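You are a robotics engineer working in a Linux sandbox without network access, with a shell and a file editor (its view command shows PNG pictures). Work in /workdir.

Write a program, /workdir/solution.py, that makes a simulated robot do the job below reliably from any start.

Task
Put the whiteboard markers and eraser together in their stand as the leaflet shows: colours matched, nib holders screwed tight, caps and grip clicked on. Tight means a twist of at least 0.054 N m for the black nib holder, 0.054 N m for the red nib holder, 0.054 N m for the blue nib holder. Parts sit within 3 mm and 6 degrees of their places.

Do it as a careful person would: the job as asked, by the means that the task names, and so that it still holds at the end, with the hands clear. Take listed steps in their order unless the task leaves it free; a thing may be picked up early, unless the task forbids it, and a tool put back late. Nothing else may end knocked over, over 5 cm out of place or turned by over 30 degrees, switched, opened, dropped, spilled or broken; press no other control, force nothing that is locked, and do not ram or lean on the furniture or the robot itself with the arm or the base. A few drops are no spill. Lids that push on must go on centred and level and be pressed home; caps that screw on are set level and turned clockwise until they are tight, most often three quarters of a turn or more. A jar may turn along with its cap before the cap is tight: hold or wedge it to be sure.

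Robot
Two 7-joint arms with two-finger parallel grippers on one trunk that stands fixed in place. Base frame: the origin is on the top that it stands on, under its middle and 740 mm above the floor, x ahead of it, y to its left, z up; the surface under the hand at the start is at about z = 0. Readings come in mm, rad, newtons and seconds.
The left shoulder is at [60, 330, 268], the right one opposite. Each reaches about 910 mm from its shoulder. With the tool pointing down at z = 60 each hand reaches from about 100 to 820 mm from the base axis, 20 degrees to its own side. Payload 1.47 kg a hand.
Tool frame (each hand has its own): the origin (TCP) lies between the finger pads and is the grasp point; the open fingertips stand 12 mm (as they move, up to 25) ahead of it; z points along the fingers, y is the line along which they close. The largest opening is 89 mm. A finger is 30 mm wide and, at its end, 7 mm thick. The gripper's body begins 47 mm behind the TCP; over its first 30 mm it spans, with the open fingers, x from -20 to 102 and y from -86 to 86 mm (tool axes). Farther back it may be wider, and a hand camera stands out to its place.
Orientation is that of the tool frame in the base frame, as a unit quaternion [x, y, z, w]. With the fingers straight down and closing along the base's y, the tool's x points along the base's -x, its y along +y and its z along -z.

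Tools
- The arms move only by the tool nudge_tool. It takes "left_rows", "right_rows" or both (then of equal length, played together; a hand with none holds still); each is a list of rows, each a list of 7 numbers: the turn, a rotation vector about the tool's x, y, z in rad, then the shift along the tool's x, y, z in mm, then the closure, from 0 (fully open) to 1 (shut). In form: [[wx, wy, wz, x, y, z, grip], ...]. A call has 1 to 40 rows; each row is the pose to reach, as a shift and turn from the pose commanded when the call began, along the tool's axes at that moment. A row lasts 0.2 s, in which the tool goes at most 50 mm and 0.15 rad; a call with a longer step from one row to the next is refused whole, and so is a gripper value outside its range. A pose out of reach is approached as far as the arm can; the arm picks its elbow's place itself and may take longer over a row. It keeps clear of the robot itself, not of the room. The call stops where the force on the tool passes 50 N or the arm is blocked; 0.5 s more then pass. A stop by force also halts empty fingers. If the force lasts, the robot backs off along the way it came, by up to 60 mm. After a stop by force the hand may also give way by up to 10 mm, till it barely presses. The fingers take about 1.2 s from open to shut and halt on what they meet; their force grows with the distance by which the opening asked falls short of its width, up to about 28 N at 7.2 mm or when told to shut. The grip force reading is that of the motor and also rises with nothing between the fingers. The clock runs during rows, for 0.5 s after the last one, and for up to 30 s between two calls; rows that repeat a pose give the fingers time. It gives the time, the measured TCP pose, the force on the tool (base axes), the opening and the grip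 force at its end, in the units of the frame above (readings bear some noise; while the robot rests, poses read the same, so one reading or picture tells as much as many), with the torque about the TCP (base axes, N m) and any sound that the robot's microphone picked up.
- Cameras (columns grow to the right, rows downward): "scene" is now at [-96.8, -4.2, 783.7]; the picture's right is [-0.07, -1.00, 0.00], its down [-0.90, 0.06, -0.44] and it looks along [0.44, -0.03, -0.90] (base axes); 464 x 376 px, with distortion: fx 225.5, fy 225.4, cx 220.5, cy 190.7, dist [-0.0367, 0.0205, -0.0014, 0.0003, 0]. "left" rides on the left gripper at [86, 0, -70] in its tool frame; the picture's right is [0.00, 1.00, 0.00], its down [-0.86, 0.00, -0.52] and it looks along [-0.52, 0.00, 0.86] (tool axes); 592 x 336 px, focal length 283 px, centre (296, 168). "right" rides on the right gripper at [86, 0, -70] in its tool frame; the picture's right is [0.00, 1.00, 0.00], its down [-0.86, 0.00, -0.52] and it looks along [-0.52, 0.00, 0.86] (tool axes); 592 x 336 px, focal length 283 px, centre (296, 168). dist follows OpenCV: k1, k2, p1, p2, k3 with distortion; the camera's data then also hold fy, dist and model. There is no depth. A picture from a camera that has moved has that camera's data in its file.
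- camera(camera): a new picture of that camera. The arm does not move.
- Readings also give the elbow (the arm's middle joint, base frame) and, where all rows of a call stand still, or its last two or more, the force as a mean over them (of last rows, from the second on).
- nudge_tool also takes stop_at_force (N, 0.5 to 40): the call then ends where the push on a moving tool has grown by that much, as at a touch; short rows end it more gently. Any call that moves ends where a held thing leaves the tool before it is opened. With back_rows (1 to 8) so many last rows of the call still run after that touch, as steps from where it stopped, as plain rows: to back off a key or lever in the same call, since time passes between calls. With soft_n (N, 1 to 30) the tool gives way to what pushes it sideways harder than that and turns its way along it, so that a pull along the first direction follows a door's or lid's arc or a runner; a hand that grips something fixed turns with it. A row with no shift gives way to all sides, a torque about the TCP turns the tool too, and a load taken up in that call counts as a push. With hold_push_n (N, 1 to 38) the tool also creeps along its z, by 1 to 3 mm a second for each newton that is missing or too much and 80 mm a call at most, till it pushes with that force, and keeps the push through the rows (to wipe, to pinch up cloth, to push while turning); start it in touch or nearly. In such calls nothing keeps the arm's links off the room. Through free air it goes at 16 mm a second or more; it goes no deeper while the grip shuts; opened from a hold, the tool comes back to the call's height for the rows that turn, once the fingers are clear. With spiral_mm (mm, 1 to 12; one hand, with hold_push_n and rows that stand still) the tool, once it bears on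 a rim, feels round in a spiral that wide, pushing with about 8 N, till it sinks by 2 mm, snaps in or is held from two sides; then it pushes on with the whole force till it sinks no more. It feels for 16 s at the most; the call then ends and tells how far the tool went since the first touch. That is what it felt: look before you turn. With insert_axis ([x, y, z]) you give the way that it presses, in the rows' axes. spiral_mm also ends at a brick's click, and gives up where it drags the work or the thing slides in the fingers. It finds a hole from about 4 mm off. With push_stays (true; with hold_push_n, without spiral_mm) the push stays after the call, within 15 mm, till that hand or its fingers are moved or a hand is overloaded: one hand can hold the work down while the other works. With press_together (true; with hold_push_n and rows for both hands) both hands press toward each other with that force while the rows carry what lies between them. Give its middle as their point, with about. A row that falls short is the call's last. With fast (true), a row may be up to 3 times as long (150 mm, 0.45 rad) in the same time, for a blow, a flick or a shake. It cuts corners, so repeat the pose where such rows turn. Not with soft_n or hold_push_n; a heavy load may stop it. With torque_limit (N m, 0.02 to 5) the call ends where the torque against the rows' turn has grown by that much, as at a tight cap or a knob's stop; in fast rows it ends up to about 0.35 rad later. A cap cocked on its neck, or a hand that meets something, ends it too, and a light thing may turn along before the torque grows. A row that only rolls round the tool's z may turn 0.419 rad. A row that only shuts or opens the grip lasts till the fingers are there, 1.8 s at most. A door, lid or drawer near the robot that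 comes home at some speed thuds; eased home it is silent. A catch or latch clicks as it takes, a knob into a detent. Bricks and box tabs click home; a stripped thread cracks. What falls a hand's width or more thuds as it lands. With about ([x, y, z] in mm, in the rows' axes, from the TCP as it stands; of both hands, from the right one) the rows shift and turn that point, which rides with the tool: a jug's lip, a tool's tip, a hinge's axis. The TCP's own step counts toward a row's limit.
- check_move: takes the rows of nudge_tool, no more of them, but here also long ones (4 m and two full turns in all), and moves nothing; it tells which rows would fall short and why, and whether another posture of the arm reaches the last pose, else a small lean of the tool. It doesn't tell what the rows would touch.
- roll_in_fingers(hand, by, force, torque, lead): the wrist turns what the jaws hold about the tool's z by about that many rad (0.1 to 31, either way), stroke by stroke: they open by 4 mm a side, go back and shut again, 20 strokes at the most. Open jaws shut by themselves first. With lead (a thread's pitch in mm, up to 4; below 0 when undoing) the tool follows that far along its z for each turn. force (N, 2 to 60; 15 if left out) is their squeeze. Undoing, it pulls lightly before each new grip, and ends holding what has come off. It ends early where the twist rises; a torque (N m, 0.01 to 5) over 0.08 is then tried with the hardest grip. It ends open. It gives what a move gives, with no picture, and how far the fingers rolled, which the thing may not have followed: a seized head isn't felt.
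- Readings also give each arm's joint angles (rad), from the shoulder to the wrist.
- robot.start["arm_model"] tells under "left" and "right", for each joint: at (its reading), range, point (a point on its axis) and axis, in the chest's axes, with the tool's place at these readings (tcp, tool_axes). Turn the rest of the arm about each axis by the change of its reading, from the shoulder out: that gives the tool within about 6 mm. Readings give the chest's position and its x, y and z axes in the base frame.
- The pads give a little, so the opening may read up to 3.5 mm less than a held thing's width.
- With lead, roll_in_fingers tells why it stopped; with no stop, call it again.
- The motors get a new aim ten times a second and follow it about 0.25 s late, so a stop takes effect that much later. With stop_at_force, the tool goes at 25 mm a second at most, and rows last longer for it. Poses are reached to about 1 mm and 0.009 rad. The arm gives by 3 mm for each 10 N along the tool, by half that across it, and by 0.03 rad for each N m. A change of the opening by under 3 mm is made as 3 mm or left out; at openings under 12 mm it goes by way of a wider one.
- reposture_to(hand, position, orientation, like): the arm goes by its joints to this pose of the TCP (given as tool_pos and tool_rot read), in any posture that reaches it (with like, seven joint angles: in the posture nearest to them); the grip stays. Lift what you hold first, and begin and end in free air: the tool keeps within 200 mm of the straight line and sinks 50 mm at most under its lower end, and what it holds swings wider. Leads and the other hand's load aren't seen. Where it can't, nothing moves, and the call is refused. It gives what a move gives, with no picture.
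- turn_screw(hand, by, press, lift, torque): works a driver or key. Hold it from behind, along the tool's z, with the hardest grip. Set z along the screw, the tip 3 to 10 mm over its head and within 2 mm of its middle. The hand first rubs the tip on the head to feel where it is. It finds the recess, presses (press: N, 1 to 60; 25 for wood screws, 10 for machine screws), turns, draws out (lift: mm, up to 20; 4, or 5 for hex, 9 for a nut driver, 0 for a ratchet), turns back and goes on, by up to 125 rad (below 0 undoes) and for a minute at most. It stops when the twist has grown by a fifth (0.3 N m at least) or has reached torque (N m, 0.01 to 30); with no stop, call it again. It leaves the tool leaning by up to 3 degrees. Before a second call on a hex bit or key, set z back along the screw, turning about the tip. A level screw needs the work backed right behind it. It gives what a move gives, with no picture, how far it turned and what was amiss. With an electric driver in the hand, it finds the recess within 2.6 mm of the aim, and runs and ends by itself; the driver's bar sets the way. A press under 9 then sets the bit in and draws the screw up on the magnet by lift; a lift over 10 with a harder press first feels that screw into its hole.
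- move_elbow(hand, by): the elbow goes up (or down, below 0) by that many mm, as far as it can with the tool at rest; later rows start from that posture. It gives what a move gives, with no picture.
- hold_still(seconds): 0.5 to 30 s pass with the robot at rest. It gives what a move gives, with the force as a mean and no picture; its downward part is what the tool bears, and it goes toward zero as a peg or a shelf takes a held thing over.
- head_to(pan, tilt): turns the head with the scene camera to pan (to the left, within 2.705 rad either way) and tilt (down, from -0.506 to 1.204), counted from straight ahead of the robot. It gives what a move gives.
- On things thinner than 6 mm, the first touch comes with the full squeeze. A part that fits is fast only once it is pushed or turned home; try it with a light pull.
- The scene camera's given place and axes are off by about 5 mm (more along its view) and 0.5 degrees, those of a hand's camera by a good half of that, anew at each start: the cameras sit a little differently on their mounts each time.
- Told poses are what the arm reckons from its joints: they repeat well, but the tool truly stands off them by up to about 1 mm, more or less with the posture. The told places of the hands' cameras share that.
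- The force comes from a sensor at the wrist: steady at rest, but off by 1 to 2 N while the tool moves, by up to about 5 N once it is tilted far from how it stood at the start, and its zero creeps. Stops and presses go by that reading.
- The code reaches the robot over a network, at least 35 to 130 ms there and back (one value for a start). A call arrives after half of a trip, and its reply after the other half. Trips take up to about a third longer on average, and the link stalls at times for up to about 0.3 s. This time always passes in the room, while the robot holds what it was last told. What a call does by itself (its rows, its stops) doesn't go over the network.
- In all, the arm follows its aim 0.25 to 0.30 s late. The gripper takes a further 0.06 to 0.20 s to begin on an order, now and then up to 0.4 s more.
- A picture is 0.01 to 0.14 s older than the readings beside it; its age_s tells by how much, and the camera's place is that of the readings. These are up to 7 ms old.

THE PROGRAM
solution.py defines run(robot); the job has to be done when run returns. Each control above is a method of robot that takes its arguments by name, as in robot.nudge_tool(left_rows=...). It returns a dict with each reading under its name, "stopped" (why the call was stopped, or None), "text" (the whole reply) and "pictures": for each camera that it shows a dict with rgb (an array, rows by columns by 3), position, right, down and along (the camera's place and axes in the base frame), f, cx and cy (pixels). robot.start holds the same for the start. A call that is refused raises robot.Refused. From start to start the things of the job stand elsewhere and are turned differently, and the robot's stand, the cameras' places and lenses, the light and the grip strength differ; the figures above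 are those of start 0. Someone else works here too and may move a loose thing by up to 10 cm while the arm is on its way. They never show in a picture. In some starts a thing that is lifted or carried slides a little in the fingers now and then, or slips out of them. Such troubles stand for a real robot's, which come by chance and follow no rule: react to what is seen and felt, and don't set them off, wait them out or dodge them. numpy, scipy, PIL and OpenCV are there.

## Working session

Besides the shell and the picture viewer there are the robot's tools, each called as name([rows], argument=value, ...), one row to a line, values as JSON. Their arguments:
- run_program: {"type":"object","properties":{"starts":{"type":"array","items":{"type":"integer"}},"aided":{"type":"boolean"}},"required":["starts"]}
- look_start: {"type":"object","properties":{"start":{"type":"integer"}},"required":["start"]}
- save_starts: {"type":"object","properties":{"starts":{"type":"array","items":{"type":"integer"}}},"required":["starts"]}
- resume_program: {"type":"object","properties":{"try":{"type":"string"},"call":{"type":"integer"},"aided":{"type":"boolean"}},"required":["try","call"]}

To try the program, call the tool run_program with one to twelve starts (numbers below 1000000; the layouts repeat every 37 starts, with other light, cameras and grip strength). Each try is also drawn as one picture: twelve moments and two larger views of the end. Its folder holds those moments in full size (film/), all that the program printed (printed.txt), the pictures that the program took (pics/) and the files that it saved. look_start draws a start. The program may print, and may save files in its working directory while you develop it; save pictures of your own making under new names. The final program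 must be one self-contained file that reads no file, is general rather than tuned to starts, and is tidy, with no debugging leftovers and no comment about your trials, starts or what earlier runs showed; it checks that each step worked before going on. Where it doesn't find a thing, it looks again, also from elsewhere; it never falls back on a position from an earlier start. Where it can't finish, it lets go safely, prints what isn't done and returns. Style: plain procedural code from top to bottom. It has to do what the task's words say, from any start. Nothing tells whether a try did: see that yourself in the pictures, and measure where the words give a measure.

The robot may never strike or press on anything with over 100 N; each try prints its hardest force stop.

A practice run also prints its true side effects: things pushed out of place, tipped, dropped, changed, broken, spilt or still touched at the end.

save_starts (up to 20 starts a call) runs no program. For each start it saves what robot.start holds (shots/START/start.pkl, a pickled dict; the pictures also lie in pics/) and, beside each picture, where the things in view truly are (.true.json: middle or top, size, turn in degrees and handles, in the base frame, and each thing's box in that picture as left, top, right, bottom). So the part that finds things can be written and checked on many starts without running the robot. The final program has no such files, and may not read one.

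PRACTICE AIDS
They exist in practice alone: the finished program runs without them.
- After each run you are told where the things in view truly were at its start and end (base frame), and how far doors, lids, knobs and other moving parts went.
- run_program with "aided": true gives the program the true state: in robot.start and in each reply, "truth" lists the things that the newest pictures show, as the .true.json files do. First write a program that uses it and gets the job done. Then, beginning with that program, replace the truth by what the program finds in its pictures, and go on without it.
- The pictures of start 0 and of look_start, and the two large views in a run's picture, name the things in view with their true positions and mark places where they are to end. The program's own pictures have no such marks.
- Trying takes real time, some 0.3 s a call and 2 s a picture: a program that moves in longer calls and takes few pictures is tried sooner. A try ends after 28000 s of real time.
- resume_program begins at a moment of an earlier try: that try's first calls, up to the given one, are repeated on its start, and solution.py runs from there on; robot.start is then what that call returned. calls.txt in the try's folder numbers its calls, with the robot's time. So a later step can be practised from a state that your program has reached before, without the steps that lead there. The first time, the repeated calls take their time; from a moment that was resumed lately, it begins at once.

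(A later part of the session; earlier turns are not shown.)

```bash
cd /workdir; cat src/50_planning.py src/70_job.py
```

```text
# --------------------------------------------------------------------------------------- planning
# A plan is (cost, hand, chain of postures, tool poses): the arm travels to the first pose and goes
# on to the others in straight lines.

def easiest(hands, choices, width, skip=(), caution=1.0):
    """The best plan for any of the hands through any of the lists of poses, or None."""
    balls, solids, plans = hand_balls(width), obstacles(skip), []
    for poses in choices:
        if all(hand_room(pose, balls, solids) > 0 for pose in poses[::-1]):
            found = [(reach(hand, poses, balls, solids, caution), hand) for hand in hands]
            plans += [(way[0], hand, way[1], poses) for way, hand in found if way]
    return min(plans, key=lambda plan: plan[0], default=None)


def plan_view(point, away, slants, headings=ALL_ROUND[::2], hands=HANDS, skip=()):
    """The best plan to see a point from that far off, along a line that nothing crosses."""
    blockers = np.vstack([obstacles(skip, cautious=False), MAST, FEET, *COLUMN.values()])
    choices = []
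    for slant, heading in itertools.product(slants, headings):
        line = point - np.linspace(25, away, 30)[:, None] * pointing_down(point, heading, slant)[:3, 2]
        if gaps(line, blockers).min() > 12:
            choices.append([pointing_down(line[-1], heading, slant - CAMERA_TILT) @ inverse(frame(CAMERA))])
    return easiest(hands, choices, FULLY_OPEN)


def finger_corners(tool, name):
    return carry(tool, box((-15, 15), [0], [fingertips(thickness_of(name))]))


def lowered(tool, name, height):
    """The tool pose, moved up or down till the lowest corner of its fingers is at the height."""
    return shift(z=height - finger_corners(tool, name)[:, 2].min()) @ tool


def pinching(name, point, heading, lean, height):
    """A tool pose whose fingers reach down to the height and bear on the part around the point."""
    offset = shift(-np.clip(20 * lean, -15, 15), 0, -fingertips(thickness_of(name)))
    return lowered(pointing_down(point, heading, lean) @ offset, name, height)


def span_of(name, tool):
    """The opening that lets the fingers of a tool pose pass a part."""
    return 2 * abs(carry(inverse(tool), np.vstack(body_of(name)))[:, 1]).max() + FINGER_GAP


def block_grasps_of(name, foot):
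    """The ways to take a block with the fingers ending so far above its bottom.

    One that isn't flat and right way up is taken aslant near an end: a quarter turn of the hand then
    sets it on end, or from there lays it flat.
    """
    pose = things[name]
    leans, spots = (0, -0.2, 0.2, -0.4, 0.4, -0.65, 0.65), (0, -18, 18, -34, 34)
    if not is_upright(pose):
        leans, spots = (-0.8, -0.65, -0.95), (18, 34)
    if abs(pose[2, 0]) < 0.9:
        pose = shift(z=level_of(name)) @ standing(middle_of(name), heading_of(pose[:3, 0]))
    ways = [(3 * abs(lean - leans[0]) + max(lean, 0) + abs(along) / 40,
             [pose @ spin(turn) @ pinching(name, (along, 0, 0), 0, lean, foot) for turn in (0, np.pi)])
            for lean in leans for along in spots]
    return sorted(ways, key=lambda way: way[0])


def grasps_of(name):
    """The ways to take a part, as it rests now, for seating: (penalty, tool poses that hold it alike)."""
    kind, pose = kind_of(name), things[name]
    if kind in BLOCK:
        return block_grasps_of(name, FINGER_FOOT[kind]) if is_upright(pose) and level_of(name) < 5 else []
    if is_upright(pose):
        height, depth = UPRIGHT_GRASP[kind]
        forms = [(lean, 0, depth) for lean in (0, -0.3, 0.3, -0.6, -0.85, 0.6, 0.85)]
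        forms += [(lean, 7 * np.sign(lean), 6) for lean in (-0.6, -0.85, 0.6, 0.85)]  # by the fingers' corner
        return [(1.5 * abs(lean) + max(lean, 0) + abs(aside) / 7,
                 [pointing_down(carry(pose, (0, 0, height)), heading, lean) @ shift(aside, 0, depth - fingertips(thickness_of(name)))
                  for heading in ALL_ROUND]) for lean, aside, depth in forms]
    ways, along = [], np.array([*pose[:2, 2], 0])
    for penalty, turn, lean in LYING_GRASPS:
        tool = pinching(name, pose[:3, 3], heading_of(along) + turn, lean, level_of(name) + TABLE_GAP)
        excess = carry(inverse(pose), finger_corners(tool, name))[:, 2].min() - FINGER_FOOT[kind]
        ways.append((penalty, [shift(*(-excess * along / (along @ along))) @ tool]))
    return ways


def plain_grasps_of(name):
    """The ways to take a part just to move it."""
    kind, pose = kind_of(name), things[name]
    if kind in BLOCK:
        return block_grasps_of(name, TABLE_GAP + 1)
    if is_upright(pose):
        return grasps_of(name)
    point = carry(pose, (0, 0, PROFILE[kind][0][1][0] / 2))
    ways = [(abs(lean) + 3 * abs(skew),
             [pinching(name, point, heading_of(pose[:3, 2]) + turn + skew, lean, level_of(name) + TABLE_GAP)
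              for turn in (0, np.pi)])
            for lean in (0, -0.3, 0.3, -0.6, 0.6, 0.72, -0.9, -1.15) for skew in (0, -0.25, 0.25, -0.5, 0.5, -0.8, 0.8, -1.1, 1.1, -1.3, 1.3)]
    return sorted([way for way in ways if span_of(name, way[1][0]) < FULLY_OPEN - 4], key=lambda way: way[0])


def seating(name, tool):
    """From the tool pose that has a held part in its seat: the poses to come by, to wait at and to let go."""
    kind = kind_of(name)
    let_go = shift(z=RESTS_HIGH.get(kind, 0)) @ tool
    if kind == "cartridge":
        let_go = lowered(tool, name, ENTRANCE[kind] + 3)
    return [shift(z=ENTRANCE[kind] + above - SEAT[kind]) @ tool for above in (55, WAITS_ABOVE)] + [let_go]


def plan_seating(hand, name, grasp):
    turns = (0, np.pi) if kind_of(name) in BLOCK else ALL_ROUND
    choices = [seating(name, seat_of(name) @ spin(turn) @ inverse(grasp)) for turn in turns]
    return easiest([hand], choices, thickness_of(name) + FINGER_GAP, [name])


def plan_pick(name, to_seat=True, seatings=None, caution=1.0):
    """The best plan to take a part, if need be so that the same hand can seat it; or None."""
    best, seatings = None, {} if seatings is None else seatings
    for way, (penalty, tools) in enumerate(grasps_of(name) if to_seat else plain_grasps_of(name)):
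        approaches = [[[shift(z=HOVER) @ tool, tool] for tool in tools]]
        if name not in racked:
            approaches.append([[tool @ shift(z=-HOVER), tool] for tool in tools])
        for hand, choices in itertools.product(HANDS, approaches):
            limit = (best[0] if best else np.inf) - penalty - 0.3 * (choices is not approaches[0])
            pick = limit > 0.6 and easiest([hand], choices, span_of(name, tools[0]), [name], caution)
            if not pick or pick[0] + 0.3 > limit:
                continue
            if to_seat and (hand, way) not in seatings:
                seatings[hand, way] = plan_seating(hand, name, inverse(pick[3][1]) @ things[name])
            place = seatings[hand, way] if to_seat else pick
            if place and pick[0] + place[0] < limit:
                best = (penalty + pick[0] + place[0], *pick[1:])
                CHOICE[0] = (round(penalty, 2), round(pick[0], 2), round(place[0], 2))  # dbg
    return best


def plan_move(name):
    """The best plan to take a part just to move it, with less room to spare if need be; or None."""
    return next(filter(None, (plan_pick(name, to_seat=False, caution=caution) for caution in CAUTIONS)), None)


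def ways_out(name):
    """Strokes of a fingertip that would free a part, the best first: (start, move), behind the part or on its top."""
    body, middle, ways = np.vstack(body_of(name)), middle_of(name), []
    around = np.vstack([row for other in things if other != name for row in solids_of(other)] + [MAST, FEET])
    axis = heading_of(things[name][:3, 0 if name in BLOCK or is_upright(things[name]) else 2])
    for turn in ALL_ROUND[::3]:
        ahead, aside = rotation_z(axis + turn)[:, :2].T
        spare = [gaps(body + far * ahead, around).min() for far in (0, 15, 30, 60)]
        if min(spare) > spare[0] - 1.5 and spare[-1] > spare[0] + 8 and over_table(middle + 60 * ahead, 40):
            behind = middle + (((body - middle) @ ahead).min() - 20) * ahead + (body[:, 2].min() + 3 - middle[2]) * UP
            ways += [(spare[-1], behind + offset * aside, 80 * ahead) for offset in (0, -6, 6)]
            if kind_of(name) in BLOCK or not is_upright(things[name]):
                top = middle + (body[:, 2].max() - 4 - middle[2]) * UP
                ways += [(spare[-1] / offset, top + offset * ahead, 45 * ahead) for offset in (3, 8)]
    return [way[1:] for way in sorted(ways, key=lambda way: -way[0])]


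def plan_rake(name):
    """The best plan to get a part out of a nook with shut fingers, by pushing it or by rolling it under them."""
    for (start, move), caution in itertools.product(ways_out(name), CAUTIONS[::2]):
        tools = [lowered(pointing_down(start, heading, lean) @ shift(-15 * np.sign(lean), 0, -fingertips(0)), name, start[2])
                 for heading in ALL_ROUND[::2] + chance.random() for lean in (0, -0.35, 0.35, -0.7, 0.7, -1)]
        if start[2] < middle_of(name)[2]:
            tools = [tool for tool in tools if hand_room(tool, hand_balls(0), np.array(solids_of(name))) > 0]
        plan = easiest(HANDS, [[shift(z=35) @ tool, tool, shift(*move) @ tool] for tool in tools], 0, [name], caution)
        if plan:
            return plan
    return None


def table_cells(step):
    """Points on the table within reach, and how far each is from the things and the robot's feet."""
    xs = np.arange(-1000, 1301, step)
    cells = np.stack(np.meshgrid(xs, xs - 150, [10.0], indexing="ij"), -1).reshape(-1, 3)
    in_reach = np.min([np.linalg.norm((cells - SHOULDER[hand])[:, :2], axis=1) for hand in HANDS], 0) < 850
    cells = cells[in_reach & over_table(cells)]
    solids = np.vstack([row for name in things for row in solids_of(name)] + [MAST, FEET])
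    return cells, gaps(cells, solids).min(1)


def laid_pose(hand, point, heading):
    """How a held part can be set down: a round one as it was taken, a block flat or else on end."""
    name, grasp = held[hand]
    if name not in BLOCK:
        return standing(point, heading) if name in taken_upright else lying(name, point, heading)
    return min(ways_to_rest(name, point, heading)[:3], key=lambda pose: max((pose @ inverse(grasp))[2, 2], -0.5))


def plan_laying(hand):
    """The best plan to set a held part down on a free spot from which it can be seated, or None."""
    name, grasp = held[hand]
    cells, spare = table_cells(60)
    for _, _, _, poses in shunned:
        spare = np.minimum(spare, np.linalg.norm((cells - poses[-1][:3, 3])[:, :2], axis=1))
    cells = cells[(spare > 70) & over_table(cells, 120)]
    cells = cells[np.argsort(np.linalg.norm(cells - MIDDLE, axis=1))]
    best, seatings = None, {}
    for count, cell in enumerate(cells[:60:2]):
        for heading in ALL_ROUND[::3] + chance.random():
            pose = laid_pose(hand, cell, heading)
            tool = shift(z=0.5) @ pose @ inverse(grasp)
            plan = easiest([hand], [[shift(z=HOVER) @ tool, tool]], thickness_of(name) + FINGER_GAP)
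            if plan and (not best or plan[0] + 1 < best[0]):
                things[name] = pose
                later = "stand" in things and plan_pick(name, name not in BLOCK or is_upright(pose), seatings)
                del things[name]
                cost = plan[0] + (later[0] if later else 8)
                best = (cost, *plan[1:]) if not best or cost < best[0] else best
        if best and best[0] < 1.6 + 0.25 * count:
            break
    return best


def plan_strokes(name):
    """The best plan to twist a nib holder: above it, then on it from a stroke's start to its end."""
    point = carry(seat_of(name), (0, 0, COLLAR + fingertips(STEM)))
    for caution, stroke in itertools.product(CAUTIONS, (4.1, 2.9, 2.1, 1.3)):
        choices = [[pointing_down(point + 50 * UP, heading)]
                   + [pointing_down(point, heading - turn) for turn in np.linspace(0, stroke, int(stroke / 0.45) + 2)]
                   + [pointing_down(point + 50 * UP, heading - stroke)] for heading in ALL_ROUND]
        plan = easiest(HANDS, choices, STEM + FINGER_GAP, [name], caution)
        if plan:
            return plan
    return None


def plan_press(name):
    """The best plan to press on the middle of a part with shut fingers."""
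    top = carry(seat_of(name), (0, 0, length_of(name)))
    for caution, leans in itertools.product(CAUTIONS, ([0], [-0.3, 0.3])):
        tools = [pointing_down(top, heading, lean) @ shift(-15 * np.sign(lean), 0, -fingertips(0))
                 for heading in ALL_ROUND for lean in leans]
        plan = easiest(HANDS, [[shift(z=45) @ tool, tool] for tool in tools], 0, [name, RESTS_ON[name]], caution)
        if plan:
            return plan
    return None


# ---------------------------------------------------------------------------------------- the job

def get_bearings(robot):
    """Calibrate the hand cameras, find the table and the leaflet, then the stand and the parts; False without a table."""
    now.update({key: value for key, value in robot.start.items() if key != "pictures"})
    opening.update({hand: FULLY_OPEN for hand in HANDS})
    slots.update({colour + " " + kind: (x, y) for kind, y in RACK_ROWS.items() for colour, x in zip(COLOURS, RACK_COLUMNS)})
    racked.extend(slots)
    for hand in HANDS:
        calibrate(prepare(hand, robot.start["pictures"][hand]))
    views = [prepare("scene", robot.start["pictures"]["scene"])]
    for pan in (0.0, -0.9, 0.9, None):
        find_table(views)
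        if "table" in room:
            find_leaflet(views)
        if "leaflet" in things or pan is None:
            break
        ask(robot, "head_to", pan=pan, tilt=1.0)
        views.append(take_picture(robot, "scene"))
    if "table" not in room:
        return False
    find(robot, PARTS)
    for hand, aside in itertools.product(HANDS, (150, 300, 0)):
        if calibration[hand] < WELL_CALIBRATED:
            look_from(robot, plan_view(MIDDLE + (0, SIDE[hand] * aside, 0), 350, (0.3, 0.5), hands=[hand]))
    return True


def bring_to_seat(robot, name):
    """Fetch a part and put it in its seat; one that lies awkwardly is first moved to a free spot."""
    moves = 0
    for _ in range(8):
        if not find(robot, [name]) or name in seated:
            break
        if kind_of(name) == "cap":
            find_open_end(robot, name)
            if name not in things:
                continue
        plan = plan_pick(name)
        note("plan", name, plan and plan[1], CHOICE[0])  # dbg
        awkward = not plan or (plan[0] > 3.2 and not moves and name not in racked)
        if awkward or (kind_of(name) == "cap" and name not in oriented and not moves):
            plan, awkward = plan_move(name), True
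        if not plan:
            rake_out(robot, name)
        elif pick_up(robot, name, plan):
            sounds.clear()
            if not awkward and put_in(robot, plan[1]):
                seated.append(name)
                break
            lay_down(robot, plan[1])
            moves += 1
    return name in seated


def fit_part(robot, name):
    """Seat a part and make it fast; tells whether that worked."""
    fasten = {"nib holder": screw_tight, "cap": press_home, "grip": press_home}.get(kind_of(name))
    for attempt in range(5):
        if not (name in seated or bring_to_seat(robot, name)) or not find(robot, []):
            return False
        if fasten and fasten(robot, name):
            return True
        if not is_in_place(robot, name):
            note("NOT IN PLACE", name)  # dbg
            lose_track(name)
        elif not fasten:
            return True
        elif attempt % 2 and fasten is press_home:
            plan = plan_move(name)
            if plan and pick_up(robot, name, plan):
                lay_down(robot, plan[1])
    return False


def run(robot):
    ROBOT[0] = robot  # dbg
    if not get_bearings(robot):
        print("Nothing is done: the table was not found.")
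        return
    for _, step_parts in itertools.groupby(PARTS, kind_of):
        for name in 2 * list(step_parts):
            if name not in done: note("=====", name)  # dbg
            if name not in done and RESTS_ON[name] in done + ["stand"] and fit_part(robot, name):
                done.append(name)
                things[name] = seat_of(name)
    left_over = [name for name in PARTS if name not in done or kind_of(name) in ("cap", "grip") and not is_in_place(robot, name)]
    for hand in HANDS:
        stand_aside(robot, hand)
    take_picture(robot, "scene"); note("FINAL", FINAL())  # dbg
    print("Not done: " + ", ".join(left_over) if left_over else "The markers and the eraser are together in their stand.")
```

```bash
cd /workdir; cat dev/lg.sh; W=150 dev/lg.sh 047 401 127 176 'bear\|follow' | head -70; echo; W=150 dev/lg.sh 047 375 237 320 'bear\|follow' | head -60
```

```text
#!/bin/bash
# lg.sh run start from to [exclude]
awk -v a=${3:-0} -v b=${4:-99999} '$1>=a && $1<=b' /workdir/runs/$1_start$2/log.txt | grep -v "^ *[0-9.]* *\(${5:-bear\|hard\|turned\|stroke\|picture\|gate\|=====}\)" | sed 's/np.float64//g; s/  */ /g; s/stopped in row [0-9]* //; s/; the commanded pose is now the measured one//; s/nudge_tool//' | cut -c1-${W:-130} | awk '{k=$2 $3 $4; if(k==p && $2=="find"){n++; next} if(n) print "   (+" n ")"; n=0; p=k; print}'
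 127.2 DROP grip [448.15 -75.05 138.38]
 132.8 picture 12 left
 132.8 TRUE grip [ 451. -105. 10.] -53.0 180 0.0 20.0
 132.8 TURN grip 1.8440861430728195
 151.8 picture 13 right
 155.7 touched grip [0.46 0.01 9.25] [-0.2 -0.2 -0.2]
 156.6 SHORT grip [ 0.46 0.01 10.35]
 158.2 TURN grip 1.8478579620854803
 160.9 picture 14 right
 164.9 touched grip [-0.47 -0.15 9.18] [-0.5 -0.1 1. ]
 165.7 SHORT grip [-0.37 -0.05 10.08]
 167.4 ===== grip 8
 169.4 picture 15 right
 173.3 touched grip [ 0.87 -0.38 9.53] [-0.4 0. 0.4]
 174.1 SHORT grip [-0.33 -0.28 10.73]
 175.8 FINAL

 237.9 picture 29 right
 237.9 TRUE grip [ 425. -201. 22.] -13.0 90 0.0 44.0
 237.9 TURN grip 2.061210916453292
 257.0 picture 30 left
 261.9 gripped grip left 20.0 [-0.5 0.58 0.25] [0.1 0.5 0.1]
 266.6 hold grip [ 0.9 -0.2 0.79] 92 w 20.0 reposture_to
 269.2 picture 31 left
 269.2 bare 0.000 6549.0
 277.1 laid grip [ 438.55 -180.11 50. ]
 277.1 picture 32 left
 277.1 TRUE grip [ 441. -191. 50.] -82.0 90 0.0 100.0
 277.1 TURN grip 0.7646766705105771
 295.6 picture 33 right
 301.2 gripped grip right 43.9 [-0.21 -0.16 0.37] [-0.7 0.5 0.1]
 305.9 hold grip [ 0.13 -0.38 -0.07] 54 w 43.9 reposture_to
 308.2 hold grip [ 1.26 -0.27 -0.47] 179 w 43.9 reposture_to
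 308.2 picture 34 right
 308.2 bare 0.000 470.0
 311.1 hold grip [ 0.53 -0.21 -0.2 ] 179 w 43.9 
 313.3 hold grip [ 1.22 -0.19 0.29] 180 w 43.9 
 316.2 laid grip [ 440. -190. 0.]
 316.2 picture 35 right
 316.2 FINAL
```

```bash
cd /workdir; cat src/10_geometry.py
```

```text
"""Puts the whiteboard markers and the eraser together in their stand.

Lengths are in mm, angles in rad, forces in N. A pose is a 4 x 4 matrix in the base frame. The pose
of a part has its origin in the middle of the end that goes down, and its z toward the other end.
"""
import itertools
import re

import cv2
import numpy as np
from scipy.optimize import linear_sum_assignment
from scipy.spatial.transform import Rotation

# ---------------------------------------------------------------------------------------- the set

COLOURS = ("black", "red", "blue")
PARTS = [colour + " " + kind for kind in ("barrel", "cartridge", "nib holder", "cap") for colour in COLOURS] + ["pad", "grip"]
RESTS_ON = dict(zip(PARTS, ["stand"] * 3 + PARTS[:9] + ["stand", "pad"]))
# Round parts, as stacked pieces of (height, radius) rings.
PROFILE = {
    "barrel": [[(0, 10.5), (79, 10.5)], [(79, 8.5), (86, 8.5)]],
    "cartridge": [[(0, 6.0), (88, 6.0)]],
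    "nib holder": [[(0, 10.5), (18, 10.5)], [(18, 7.0), (29, 7.0), (37, 3.0)], [(37, 2.6), (44, 1.2)]],
    "cap": [[(0, 10.5), (34.5, 10.5), (36, 9.0)]],
}
BAND, WHITE_END = (43, 66), [(83, 6), (86, 6), (88, 4.5)]  # a barrel's label, a cartridge's upper end
IN_MOUTH = [(83, 4), (84, 4)]  # that part of a cartridge which hides its barrel's bore
BLOCK = {"stand": (300, 76, 36), "rack": (160, 96, 30), "pad": (100, 44, 14), "grip": (100, 44, 20)}
SOCKETS = {"black": (-120, 8), "red": (-62, 8), "blue": (-4, 8)}
LABEL_ROW, LABEL_SIZE, SOCKET_RADIUS = -24, (30, 14), 11.1
TRAY, TRAY_SIZE = (88, 0), (102, 46)
SEAT = {"barrel": 8, "cartridge": 12, "nib holder": 88, "cap": 105, "pad": 31, "grip": 45}
ENTRANCE = {"barrel": 36, "cartridge": 94, "nib holder": 100, "cap": 132, "pad": 36, "grip": 49}
RESTS_HIGH = {"nib holder": 5, "cap": 1.4, "grip": 1.5}  # above its seat, till it is screwed or pressed
SEATED_WITHIN = {"barrel": 14, "cartridge": 30, "nib holder": 4, "cap": 8, "pad": 2.6, "grip": 1.4}
PITCH, RUN_DOWN, TIGHT = 1.6, 20, 0.054  # a nib holder's thread, the turn that runs it down, the twist in N m
COLLAR, STEM = 18, 14  # of a nib holder: the collar's height, the stem's thickness
RACK_ROWS = {"barrel": -28, "cartridge": 28}
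RACK_COLUMNS, RACK_FLOOR = (-55, 0, 55), 5
NIB_DROOP = np.radians(15)
LEAFLET_WIDTH, LEAFLET_FOOT, LEAFLET_TOP = 420, 193, (153, 265)
LEAFLET_MARGIN = 16  # blank along its lower edge
TINT = {"black": (0, 0, 0), "red": (1, -1, 0), "blue": (-1, 0, 1)}
BORE_SHADE = {"black": 0.335, "red": 0.6, "blue": 0.6}  # an end of a cap whose middle is darker against its rim is open
WOOD = np.array([1.30, 1.0, 0.64])

# -------------------------------------------------------------------------------------- the robot

HANDS = ("left", "right")
OTHER = {"left": "right", "right": "left"}
SIDE = {"left": 1, "right": -1}
SHOULDER = {"left": np.array([60.0, 330, 268]), "right": np.array([60.0, -330, 268])}
JOINT_SIGNS = {"left": np.array([-1.0, 1, -1, 1, -1, 1, -1]), "right": np.ones(7)}
LOWEST = np.array([-3.054, -2.024, -3.054, -0.052, -3.054, -1.658, -3.054])
HIGHEST = np.array([3.054, 2.059, 3.054, 3.159, 3.054, 3.106, 3.054])
OFFSETS = np.array([[0, 0, 0], [0, 0, 0], [0, 0, 293], [52.5, 0, 0], [-77.5, 0, 342.5], [0, 0, 0],
                    [-76, 0, 97], [0, 0, 149.8]])
FLANGE = np.diag([-1.0, -1, 1])
# Balls that cover the right arm: link, x, y, z, radius. The left arm is its mirror image.
ARM_BALLS = np.array([
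    [0, 0, 0, -225, 52], [0, 0, 0, -180, 49], [0, 0, 0, -135, 49], [0, 0, -8, -90, 48],
    [0, 0, -18, -45, 45], [0, 0, -10, 0, 48], [1, 0, 70, 0, 50], [1, 0, 80, 60, 42],
    [1, 0, 70, 125, 50], [1, 0, 10, 130, 50], [1, 0, 0, 180, 46], [2, 0, 0, -70, 46],
    [2, 22, 14, -38, 45], [2, 52, 20, 0, 47], [3, 0, -60, 0, 48], [3, -38, -72, 36, 42],
    [3, -77, -66, 76, 46], [3, -77, -5, 85, 47], [3, -77, 0, 150, 43], [4, 0, 0, -150, 42],
    [4, 0, -22, -110, 40], [4, 0, -50, -72, 32], [4, 0, -58, -36, 32], [4, 0, -48, 0, 40],
    [5, 0, 0, 0, 41], [5, -40, 0, 0, 41], [5, -76, 0, 0, 44], [5, -76, 0, 45, 44],
    [5, -76, 0, 82, 46]], float)
# Balls that cover the gripper's body and camera, in the tool frame: x, y, z, radius.
PALM_BALLS = np.array([[0, -22, -72, 31], [0, 22, -72, 31], [0, -15, -112, 38], [0, 15, -112, 38],
                       [-38, 0, -92, 23], [-38, 0, -110, 23], [58, 0, -98, 14], [93, 0, -82, 20]], float)
FULLY_OPEN = 88.7
LINK_MARGIN, MAST_MARGIN, BODY_MARGIN = 15, 12, 26  # kept to the things, to the mast and to the arms
CAUTIONS = (1.0, 0.73, 0.45)  # the shares of these margins that are tried in turn where room is short
UP = np.array([0.0, 0, 1])
CAMERA, CAMERA_TILT = (86, 0, -70), 0.66  # a hand camera's place, and its best line of sight from the tool's z
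NEAR, FAR = 330, 540  # how far off a camera places a part well, and how far off it still finds it
WELL_CALIBRATED = 0.8
MIDDLE = np.array([330.0, 0, 0])  # of the space in which both arms work

# ------------------------------------------------------------------------------ how things are held

ALL_ROUND = np.arange(24) * np.pi / 12
# Spots at which a part is tried on a rim, from the middle outward, and at which a thread is made to catch.
RIM_TAPS = np.array([(0.72 * k ** 0.5 * np.cos(2.4 * k), 0.72 * k ** 0.5 * np.sin(2.4 * k)) for k in range(24)])
THREAD_TAPS = np.array([(0, 0)] + [(1.7 * np.cos(angle), 1.7 * np.sin(angle)) for angle in ALL_ROUND[::5]] + [(0, 0)])
TAP_SPREAD = {"cartridge": 1.25, "nib holder": 2.4, "cap": 2.4, "pad": 1, "grip": 1}
# So far off its seat, across and along the line of the fingers, a part surely lands on the rim.
ON_RIM = {"nib holder": (10, 0), "pad": (0, 5), "grip": (0, 5)}
HOVER, WAITS_ABOVE, FINGER_GAP, TABLE_GAP = 70, 18, 14, 1.8
# How far from a part's lower end the fingers begin, if it is taken lying.
FINGER_FOOT = {"barrel": 48, "cartridge": 60, "nib holder": -2, "cap": 2.5, "pad": 6.5, "grip": 5}
# For a part that is taken standing: the height of the grasp on it, and its depth in the fingers.
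UPRIGHT_GRASP = {"barrel": (62, 24), "cartridge": (81, 8), "nib holder": (9, 7), "cap": (26, 10)}
# For a round part that lies: penalty, the camera's heading from the part's upper end, lean. The
# fingers lean toward the lower end, so that they still point down when the part has been stood up.
LYING_GRASPS = ((0.0, np.pi, 0.62), (0.2, np.pi, 0.45), (0.6, np.pi, 0.25), (0.8, 0, -0.9), (1.0, np.pi, 0),
                (1.2, 0, -0.65), (2.0, 0, -0.35))

# ------------------------------------------------------------------------- what the program knows

now = {}      # the latest readings
opening = {}  # hand -> the opening that was last asked of it
held = {}     # hand -> (name of the part, its pose in the tool frame)
girth = {}    # hand -> the opening at which it gripped that part
things = {}   # name -> pose
room = {}     # table (outline) and wall (solid)
trust = {}    # name -> how good the sighting of a loose part was, from 0 to 1
last_seen = {}  # name -> where a thing that is missing was last
let_go_at = {}  # part -> where its middle was when it last left the fingers
seated = []   # the parts that have been put in their seats
done = []     # the parts that are fast in their seats
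oriented = {}  # cap -> how clearly its open end was told from the other
sounds = []   # what was heard since the last part was taken
shunned = []  # the plans that the arms could not carry out
slots = {}    # part -> its place in the rack
racked = []   # the parts that still stand in the rack
tints = {}    # slot of the rack -> the sum of the colours that were seen in it
taken_upright = set()  # the parts that stood on end when they were last taken
mounting = {}  # camera -> correction of its told pose
calibration = dict.fromkeys(HANDS, 0.5)  # hand -> the share of the fingers' outline that bore this correction out
balance = {}  # camera -> colour gains
chance = np.random.default_rng(0)


def kind_of(name):
    return name.split(" ", 1)[1] if name.startswith(COLOURS) else name


def colour_of(name):
    return {"pad": "plain", "grip": "green"}.get(name, name.split(" ")[0])


def length_of(name):
    kind = kind_of(name)
    return PROFILE[kind][-1][-1][0] if kind in PROFILE else BLOCK[kind][2]


def thickness_of(name):
    kind = kind_of(name)
    return 2 * PROFILE[kind][0][0][1] if kind in PROFILE else BLOCK[kind][1]


# --------------------------------------------------------------------------------------- geometry

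def rotation_z(angle):
    c, s, o = np.cos(angle), np.sin(angle), np.zeros(np.shape(angle))
    return np.stack([c, -s, o, s, c, o, o, o, o + 1], -1).reshape(np.shape(angle) + (3, 3))


def rotation_y(angle):
    c, s, o = np.cos(angle), np.sin(angle), np.zeros(np.shape(angle))
    return np.stack([c, o, s, o, o + 1, o, -s, o, c], -1).reshape(np.shape(angle) + (3, 3))


def frame(position=(0, 0, 0), rotation=np.eye(3)):
    pose = np.eye(4)
    pose[:3, :3], pose[:3, 3] = rotation, position
    return pose


def shift(x=0.0, y=0.0, z=0.0):
    return frame((x, y, z))


def spin(angle):
    return frame(rotation=rotation_z(angle))


def tip_over(angle):
    return frame(rotation=rotation_y(angle))


def inverse(pose):
    return np.linalg.inv(pose)


def carry(pose, points):
    return np.asarray(points, float) @ pose[:3, :3].T + pose[:3, 3]


def turn_between(a, b):
    """The rotation vector from pose a to pose b, in a's axes."""
    return Rotation.from_matrix(a[:3, :3].T @ b[:3, :3]).as_rotvec()


def distance(a, b):
    return np.linalg.norm(a[:3, 3] - b[:3, 3])


def heading_of(vector):
    return np.arctan2(vector[1], vector[0])


def pointing_down(point, heading, lean=0.0):
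    """A tool pose whose camera faces the heading; the fingers lean that way by lean."""
    return frame(point, rotation_z(heading) @ rotation_y(-lean) @ np.diag([-1.0, 1, -1]))


def is_upright(pose):
    return pose[2, 2] > 0.9


def middle_of(name, pose=None):
    return carry(things[name] if pose is None else pose, (0, 0, length_of(name) / 2))


def lying(name, point, heading):
    """The pose of a part at rest on the table, its middle over the point."""
    kind = kind_of(name)
    if kind in BLOCK:
        return standing(point, heading)
    droop, height = (NIB_DROOP, 9.1) if kind == "nib holder" else (0.0, thickness_of(name) / 2)
    return (shift(point[0], point[1], height) @ spin(heading) @ tip_over(np.pi / 2 + droop)
            @ shift(z=-length_of(name) / 2))


def standing(point, heading=0.0):
    return shift(point[0], point[1]) @ spin(heading)


def ways_to_rest(name, point, heading):
    """The poses in which a block may rest, its middle over the point: flat, on either end, on its side."""
    length, width, height = BLOCK[name]
    turns = ((np.eye(4), height), (tip_over(np.pi / 2), length), (tip_over(-np.pi / 2), length),
             (spin(np.pi / 2) @ tip_over(np.pi / 2) @ spin(-np.pi / 2), width))
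    return [standing(point, heading) @ shift(z=size / 2) @ turn @ shift(z=-height / 2) for turn, size in turns]


def level_of(name):
    """The height of what a part lies on."""
    if name in BLOCK:
        return middle_of(name)[2] - abs(things[name][2, :3]) @ BLOCK[name] / 2
    return middle_of(name)[2] - middle_of(name, lying(name, (0, 0), 0))[2]


def seat_of(name):
    """The pose in which a part has to end."""
    kind = kind_of(name)
    return things["stand"] @ shift(*(SOCKETS[colour_of(name)] if kind in PROFILE else TRAY), SEAT[kind])


def waiting_pose_of(name):
    """The pose of a part that is seated, but not yet screwed or pressed."""
    return shift(z=RESTS_HIGH.get(kind_of(name), 0)) @ seat_of(name)


def slot_of(name):
    return things["rack"] @ shift(*slots[name], RACK_FLOOR)


def in_hands():
    return [name for name, _ in held.values()]


# ------------------------------------------------------------------------------------- kinematics

def forward(hand, joints):
    """Origins and axes of the seven links and the tool, for one posture or many."""
    q = np.asarray(joints, float) * JOINT_SIGNS[hand]
    axes = np.broadcast_to(np.eye(3), q.shape[:-1] + (3, 3))
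    origin, origins, frames = SHOULDER[hand], [], []
    for i in range(7):
        origin = origin + axes @ OFFSETS[i]
        axes = axes @ (rotation_y if i % 2 else rotation_z)(q[..., i])
        origins.append(origin)
        frames.append(axes)
    origins.append(origin + axes @ OFFSETS[7])
    frames.append(axes @ FLANGE)
    return np.stack(origins, -2), np.stack(frames, -3)


def tool_at(hand, joints):
    origins, frames = forward(hand, joints)
    return frame(origins[7], frames[7])


def wrap(angle, lowest=-np.pi):
    return (angle - lowest) % (2 * np.pi) + lowest


def postures(hand, pose, reserve=0.12):
    """The postures that reach a pose, in closed form for each angle of the last joint."""
    q7 = np.radians(np.arange(-174, 175, 2.0))
    wrist_axes = pose[:3, :3] @ FLANGE @ rotation_z(-q7)
    wrist = carry(pose, -OFFSETS[7]) - wrist_axes @ OFFSETS[6] - SHOULDER[hand]
    upper_arm, forearm = OFFSETS[2] + OFFSETS[3], OFFSETS[4]
    a, b = np.linalg.norm(upper_arm), np.linalg.norm(forearm)
    bend = ((wrist ** 2).sum(1) - a * a - b * b) / (2 * a * b)
    q4 = np.arccos(np.clip(bend, -1, 1)) + np.arcsin(upper_arm[0] / a) - np.arcsin(forearm[0] / b)
    from_elbow = rotation_y(-q4) @ upper_arm + forearm
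    from_wrist = np.einsum("nji,nj->ni", wrist_axes, wrist)
    swing = from_elbow[:, 2] / np.hypot(from_wrist[:, 0], from_wrist[:, 2])
    possible = (bend > -1) & (bend < 0.96) & (abs(swing) < 1)
    found = []
    for wrist_flip in (1, -1):
        q6 = np.arctan2(-from_wrist[:, 0], from_wrist[:, 2]) + wrist_flip * np.arccos(np.clip(swing, -1, 1))
        q6 = wrap(q6, -2.4)
        rolled = np.einsum("nij,nj->ni", rotation_y(q6), from_wrist)
        q5 = wrap(heading_of(from_elbow.T) - heading_of(rolled.T))
        axes = wrist_axes @ rotation_y(-q6) @ rotation_z(-q5) @ rotation_y(-q4)
        for flip in (1, -1):
            q1 = np.arctan2(flip * axes[:, 1, 2], flip * axes[:, 0, 2])
            q2 = flip * np.arccos(np.clip(axes[:, 2, 2], -1, 1))
            q3 = np.arctan2(flip * axes[:, 2, 1], -flip * axes[:, 2, 0])
            found.append(np.stack([q1, q2, q3, q4, q5, q6, q7], -1)[possible])
    found = np.vstack(found) * JOINT_SIGNS[hand]
    return found[((found > LOWEST + reserve) & (found < HIGHEST - reserve)).all(1)]


def strain(hand, many):
    """How awkward postures are: near the joints' ends, twisted, stretched, or with a low elbow."""
    used = (2 * many - LOWEST - HIGHEST) / (HIGHEST - LOWEST)
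    elbow_height = forward(hand, many)[0][:, 3, 2]
    return ((used ** 6).sum(1) + 0.15 * (used[:, [0, 2, 4]] ** 2).sum(1) + ((565 - elbow_height) / 220) ** 2
            + np.clip(0.5 - many[:, 5], 0, 1) + 2 * np.clip(1.15 - many[:, 3], 0, 1))
```

```bash
cd /workdir; cat dev/t_c.py; cat dev/t_v.py; python3 dev/t_v.py 047_start401 "12 13 14 15" 1.0 2
```

```text
# t_c.py run ids name [px] [cols]: crops round the true place of a thing
exec(open('/workdir/dev/env.py').read())
note=lambda *a:None
run=sys.argv[1]; ids=eval(sys.argv[2]); name=sys.argv[3]; half=int(sys.argv[4]) if len(sys.argv)>4 else 130; cols=int(sys.argv[5]) if len(sys.argv)>5 else 4
span=float(sys.argv[6]) if len(sys.argv)>6 else 90
ims=[];lab=[]
for i in ids:
    v,d,T=loadx(f'/workdir/runs/{run}/v{i:03d}.pkl')
    t=[t for t in d['truth'] or [] if truth_name(t['name'])==name]
    if not t: continue
    m=np.array(t[0]['centre'],float); r=range_of(v,m)
    print(i,m,'yaw',t[0]['yaw'],'tilt',t[0]['tilt'],t[0]['foot_top_z'],'r %.0f'%r)
    ims.append(show(v,[],min(r/283*half/span,4),False,(m,half))); lab.append(i)
sheet(ims,cols,labels=lab)
# t_v.py run ids [scale] [cols] : picture with believed (yellow), truth (green) and refit (magenta) stand, plus believed parts
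import sys
exec(open('/workdir/dev/env.py').read())
run=sys.argv[1]; ids=eval(sys.argv[2]); sc=float(sys.argv[3]) if len(sys.argv)>3 else 1; cols=int(sys.argv[4]) if len(sys.argv)>4 else 2
ims=[]
for i in ids:
    v,d,T=loadx(f'/workdir/runs/{run}/v{i:03d}.pkl')
    items=[]
    for n in things:
        if n not in('leaflet',) and not (n=='rack' and not racked): items.append((shape_of(n),things[n],(0,255,255)))
    for h,(n,g) in held.items(): items.append((shape_of(n),tool_of(h)@g,(255,255,0)))
    if 'stand' in things:
        p,s,a,si=match_holder(v,'stand',things['stand']); items.append((shape_of('stand'),p,(255,0,255)))
        if 'stand' in T: print(i,'believed-true',(inverse(T['stand'])@things['stand'])[:2,3],'fit-true',(inverse(T['stand'])@p)[:2,3],'%.2f %.2f %.2f'%(s,a,si))
    ims.append(show(v,items,sc))
sheet(ims,cols,labels=ids)Traceback (most recent call last):
  File "/workdir/dev/t_v.py", line 4, in <module>
    run=sys.argv[1]; ids=eval(sys.argv[2]); sc=float(sys.argv[3]) if len(sys.argv)>3 else 1; cols=int(sys.argv[4]) if len(sys.argv)>4 else 2
                         ~~~~^^^^^^^^^^^^^
  File "<string>", line 1
    12 13 14 15
       ^^
SyntaxError: invalid syntax
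```

View /workdir/view/a.png

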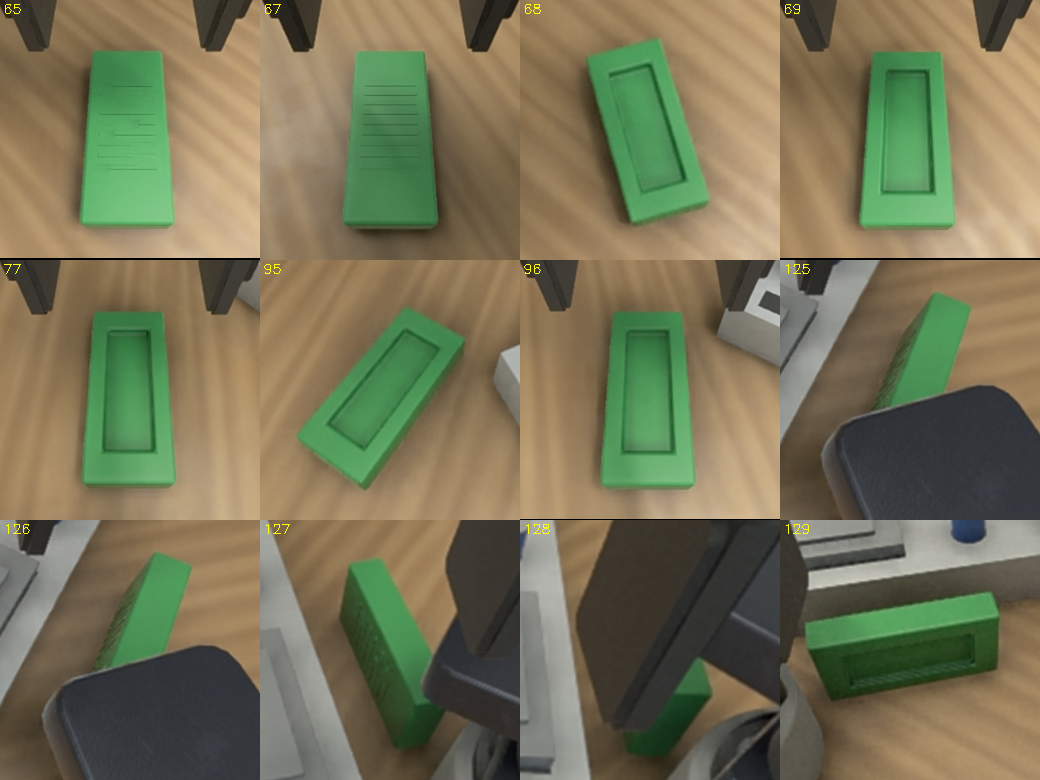

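```bash
cd /workdir; python3 dev/t_v.py 047_start401 "[12,13,14,15]" 1.0 2
```

```text
12 believed-true [0.08 0.84] fit-true [-0.78  1.03] 1.00 0.96 0.12
13 believed-true [0.08 0.84] fit-true [0.08 0.84] 0.00 1.00 0.00
14 believed-true [0.08 0.84] fit-true [0.08 0.84] 0.00 1.00 0.00
15 believed-true [0.08 0.84] fit-true [0.08 0.84] 0.00 1.00 0.00
```

View /workdir/view/a.png

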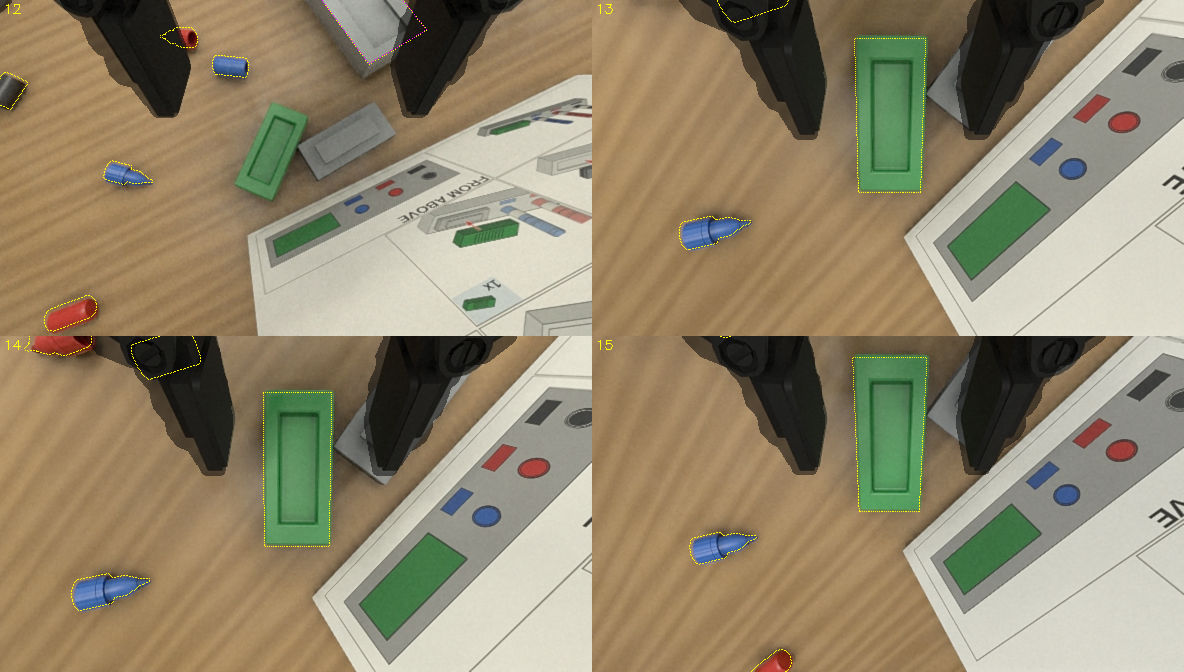

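```bash
cd /workdir; grep -E "picture|TRUE|DROP" runs/047_start388/log.txt | cut -c1-80 | awk '/picture/{printf "%s ", $3} /TRUE/{printf "[%s %s] ", $3, $(NF-2)} /DROP/{print ""}'; echo; python3 dev/t_c.py 047_start388 "[5,6,7,8,10,11,12,13,20,21,22,23,24,25,26,27]" pad 130 4 80 | cut -c1-80
```

```text
1 2 3 4 5 
6 [pad 0] 7 [pad 0] 8 
9 [pad 180] 10 [pad 180] 11 
12 [grip 0] 13 
14 [pad 180] 15 [pad 180] 16 
17 [pad 180] 18 [pad 180] 19 20 21 [pad 90] 22 23 24 [pad 0] 25 
26 [grip 0] 27 
28 [pad 0] 29 [pad 0] 30 
31 [pad 0] 32 [pad 0] 33 
34 [grip 0] 
5 [399. -54.   9.] yaw 74.0 tilt 0 [0.0, 18.0] r 182
6 [395. -55.   9.] yaw 75.0 tilt 0 [0.0, 18.0] r 313
7 [395. -55.   9.] yaw 75.0 tilt 0 [0.0, 18.0] r 200
8 [395. -55.   9.] yaw 75.0 tilt 0 [0.0, 18.0] r 181
10 [ 432. -222.    9.] yaw 59.0 tilt 180 [0.0, 18.0] r 204
11 [ 432. -222.    9.] yaw 59.0 tilt 180 [0.0, 18.0] r 486
12 [ 432. -222.    9.] yaw 59.0 tilt 180 [0.0, 18.0] r 504
13 [ 432. -222.    9.] yaw 59.0 tilt 180 [0.0, 18.0] r 207
20 [ 381. -192.  121.] yaw 29.0 tilt 90 [70.0, 171.0] r 141
21 [ 381. -193.   50.] yaw -57.0 tilt 90 [0.0, 100.0] r 170
22 [ 381. -193.   50.] yaw -57.0 tilt 90 [0.0, 100.0] r 155
23 [ 381. -190.   80.] yaw 72.0 tilt 0 [70.0, 89.0] r 133
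24 [ 380. -189.    9.] yaw 72.0 tilt 0 [0.0, 18.0] r 204
25 [ 380. -189.    9.] yaw 72.0 tilt 0 [0.0, 18.0] r 389
26 [ 380. -189.    9.] yaw 72.0 tilt 0 [0.0, 18.0] r 470
27 [ 380. -189.    9.] yaw 72.0 tilt 0 [0.0, 18.0] r 180
```

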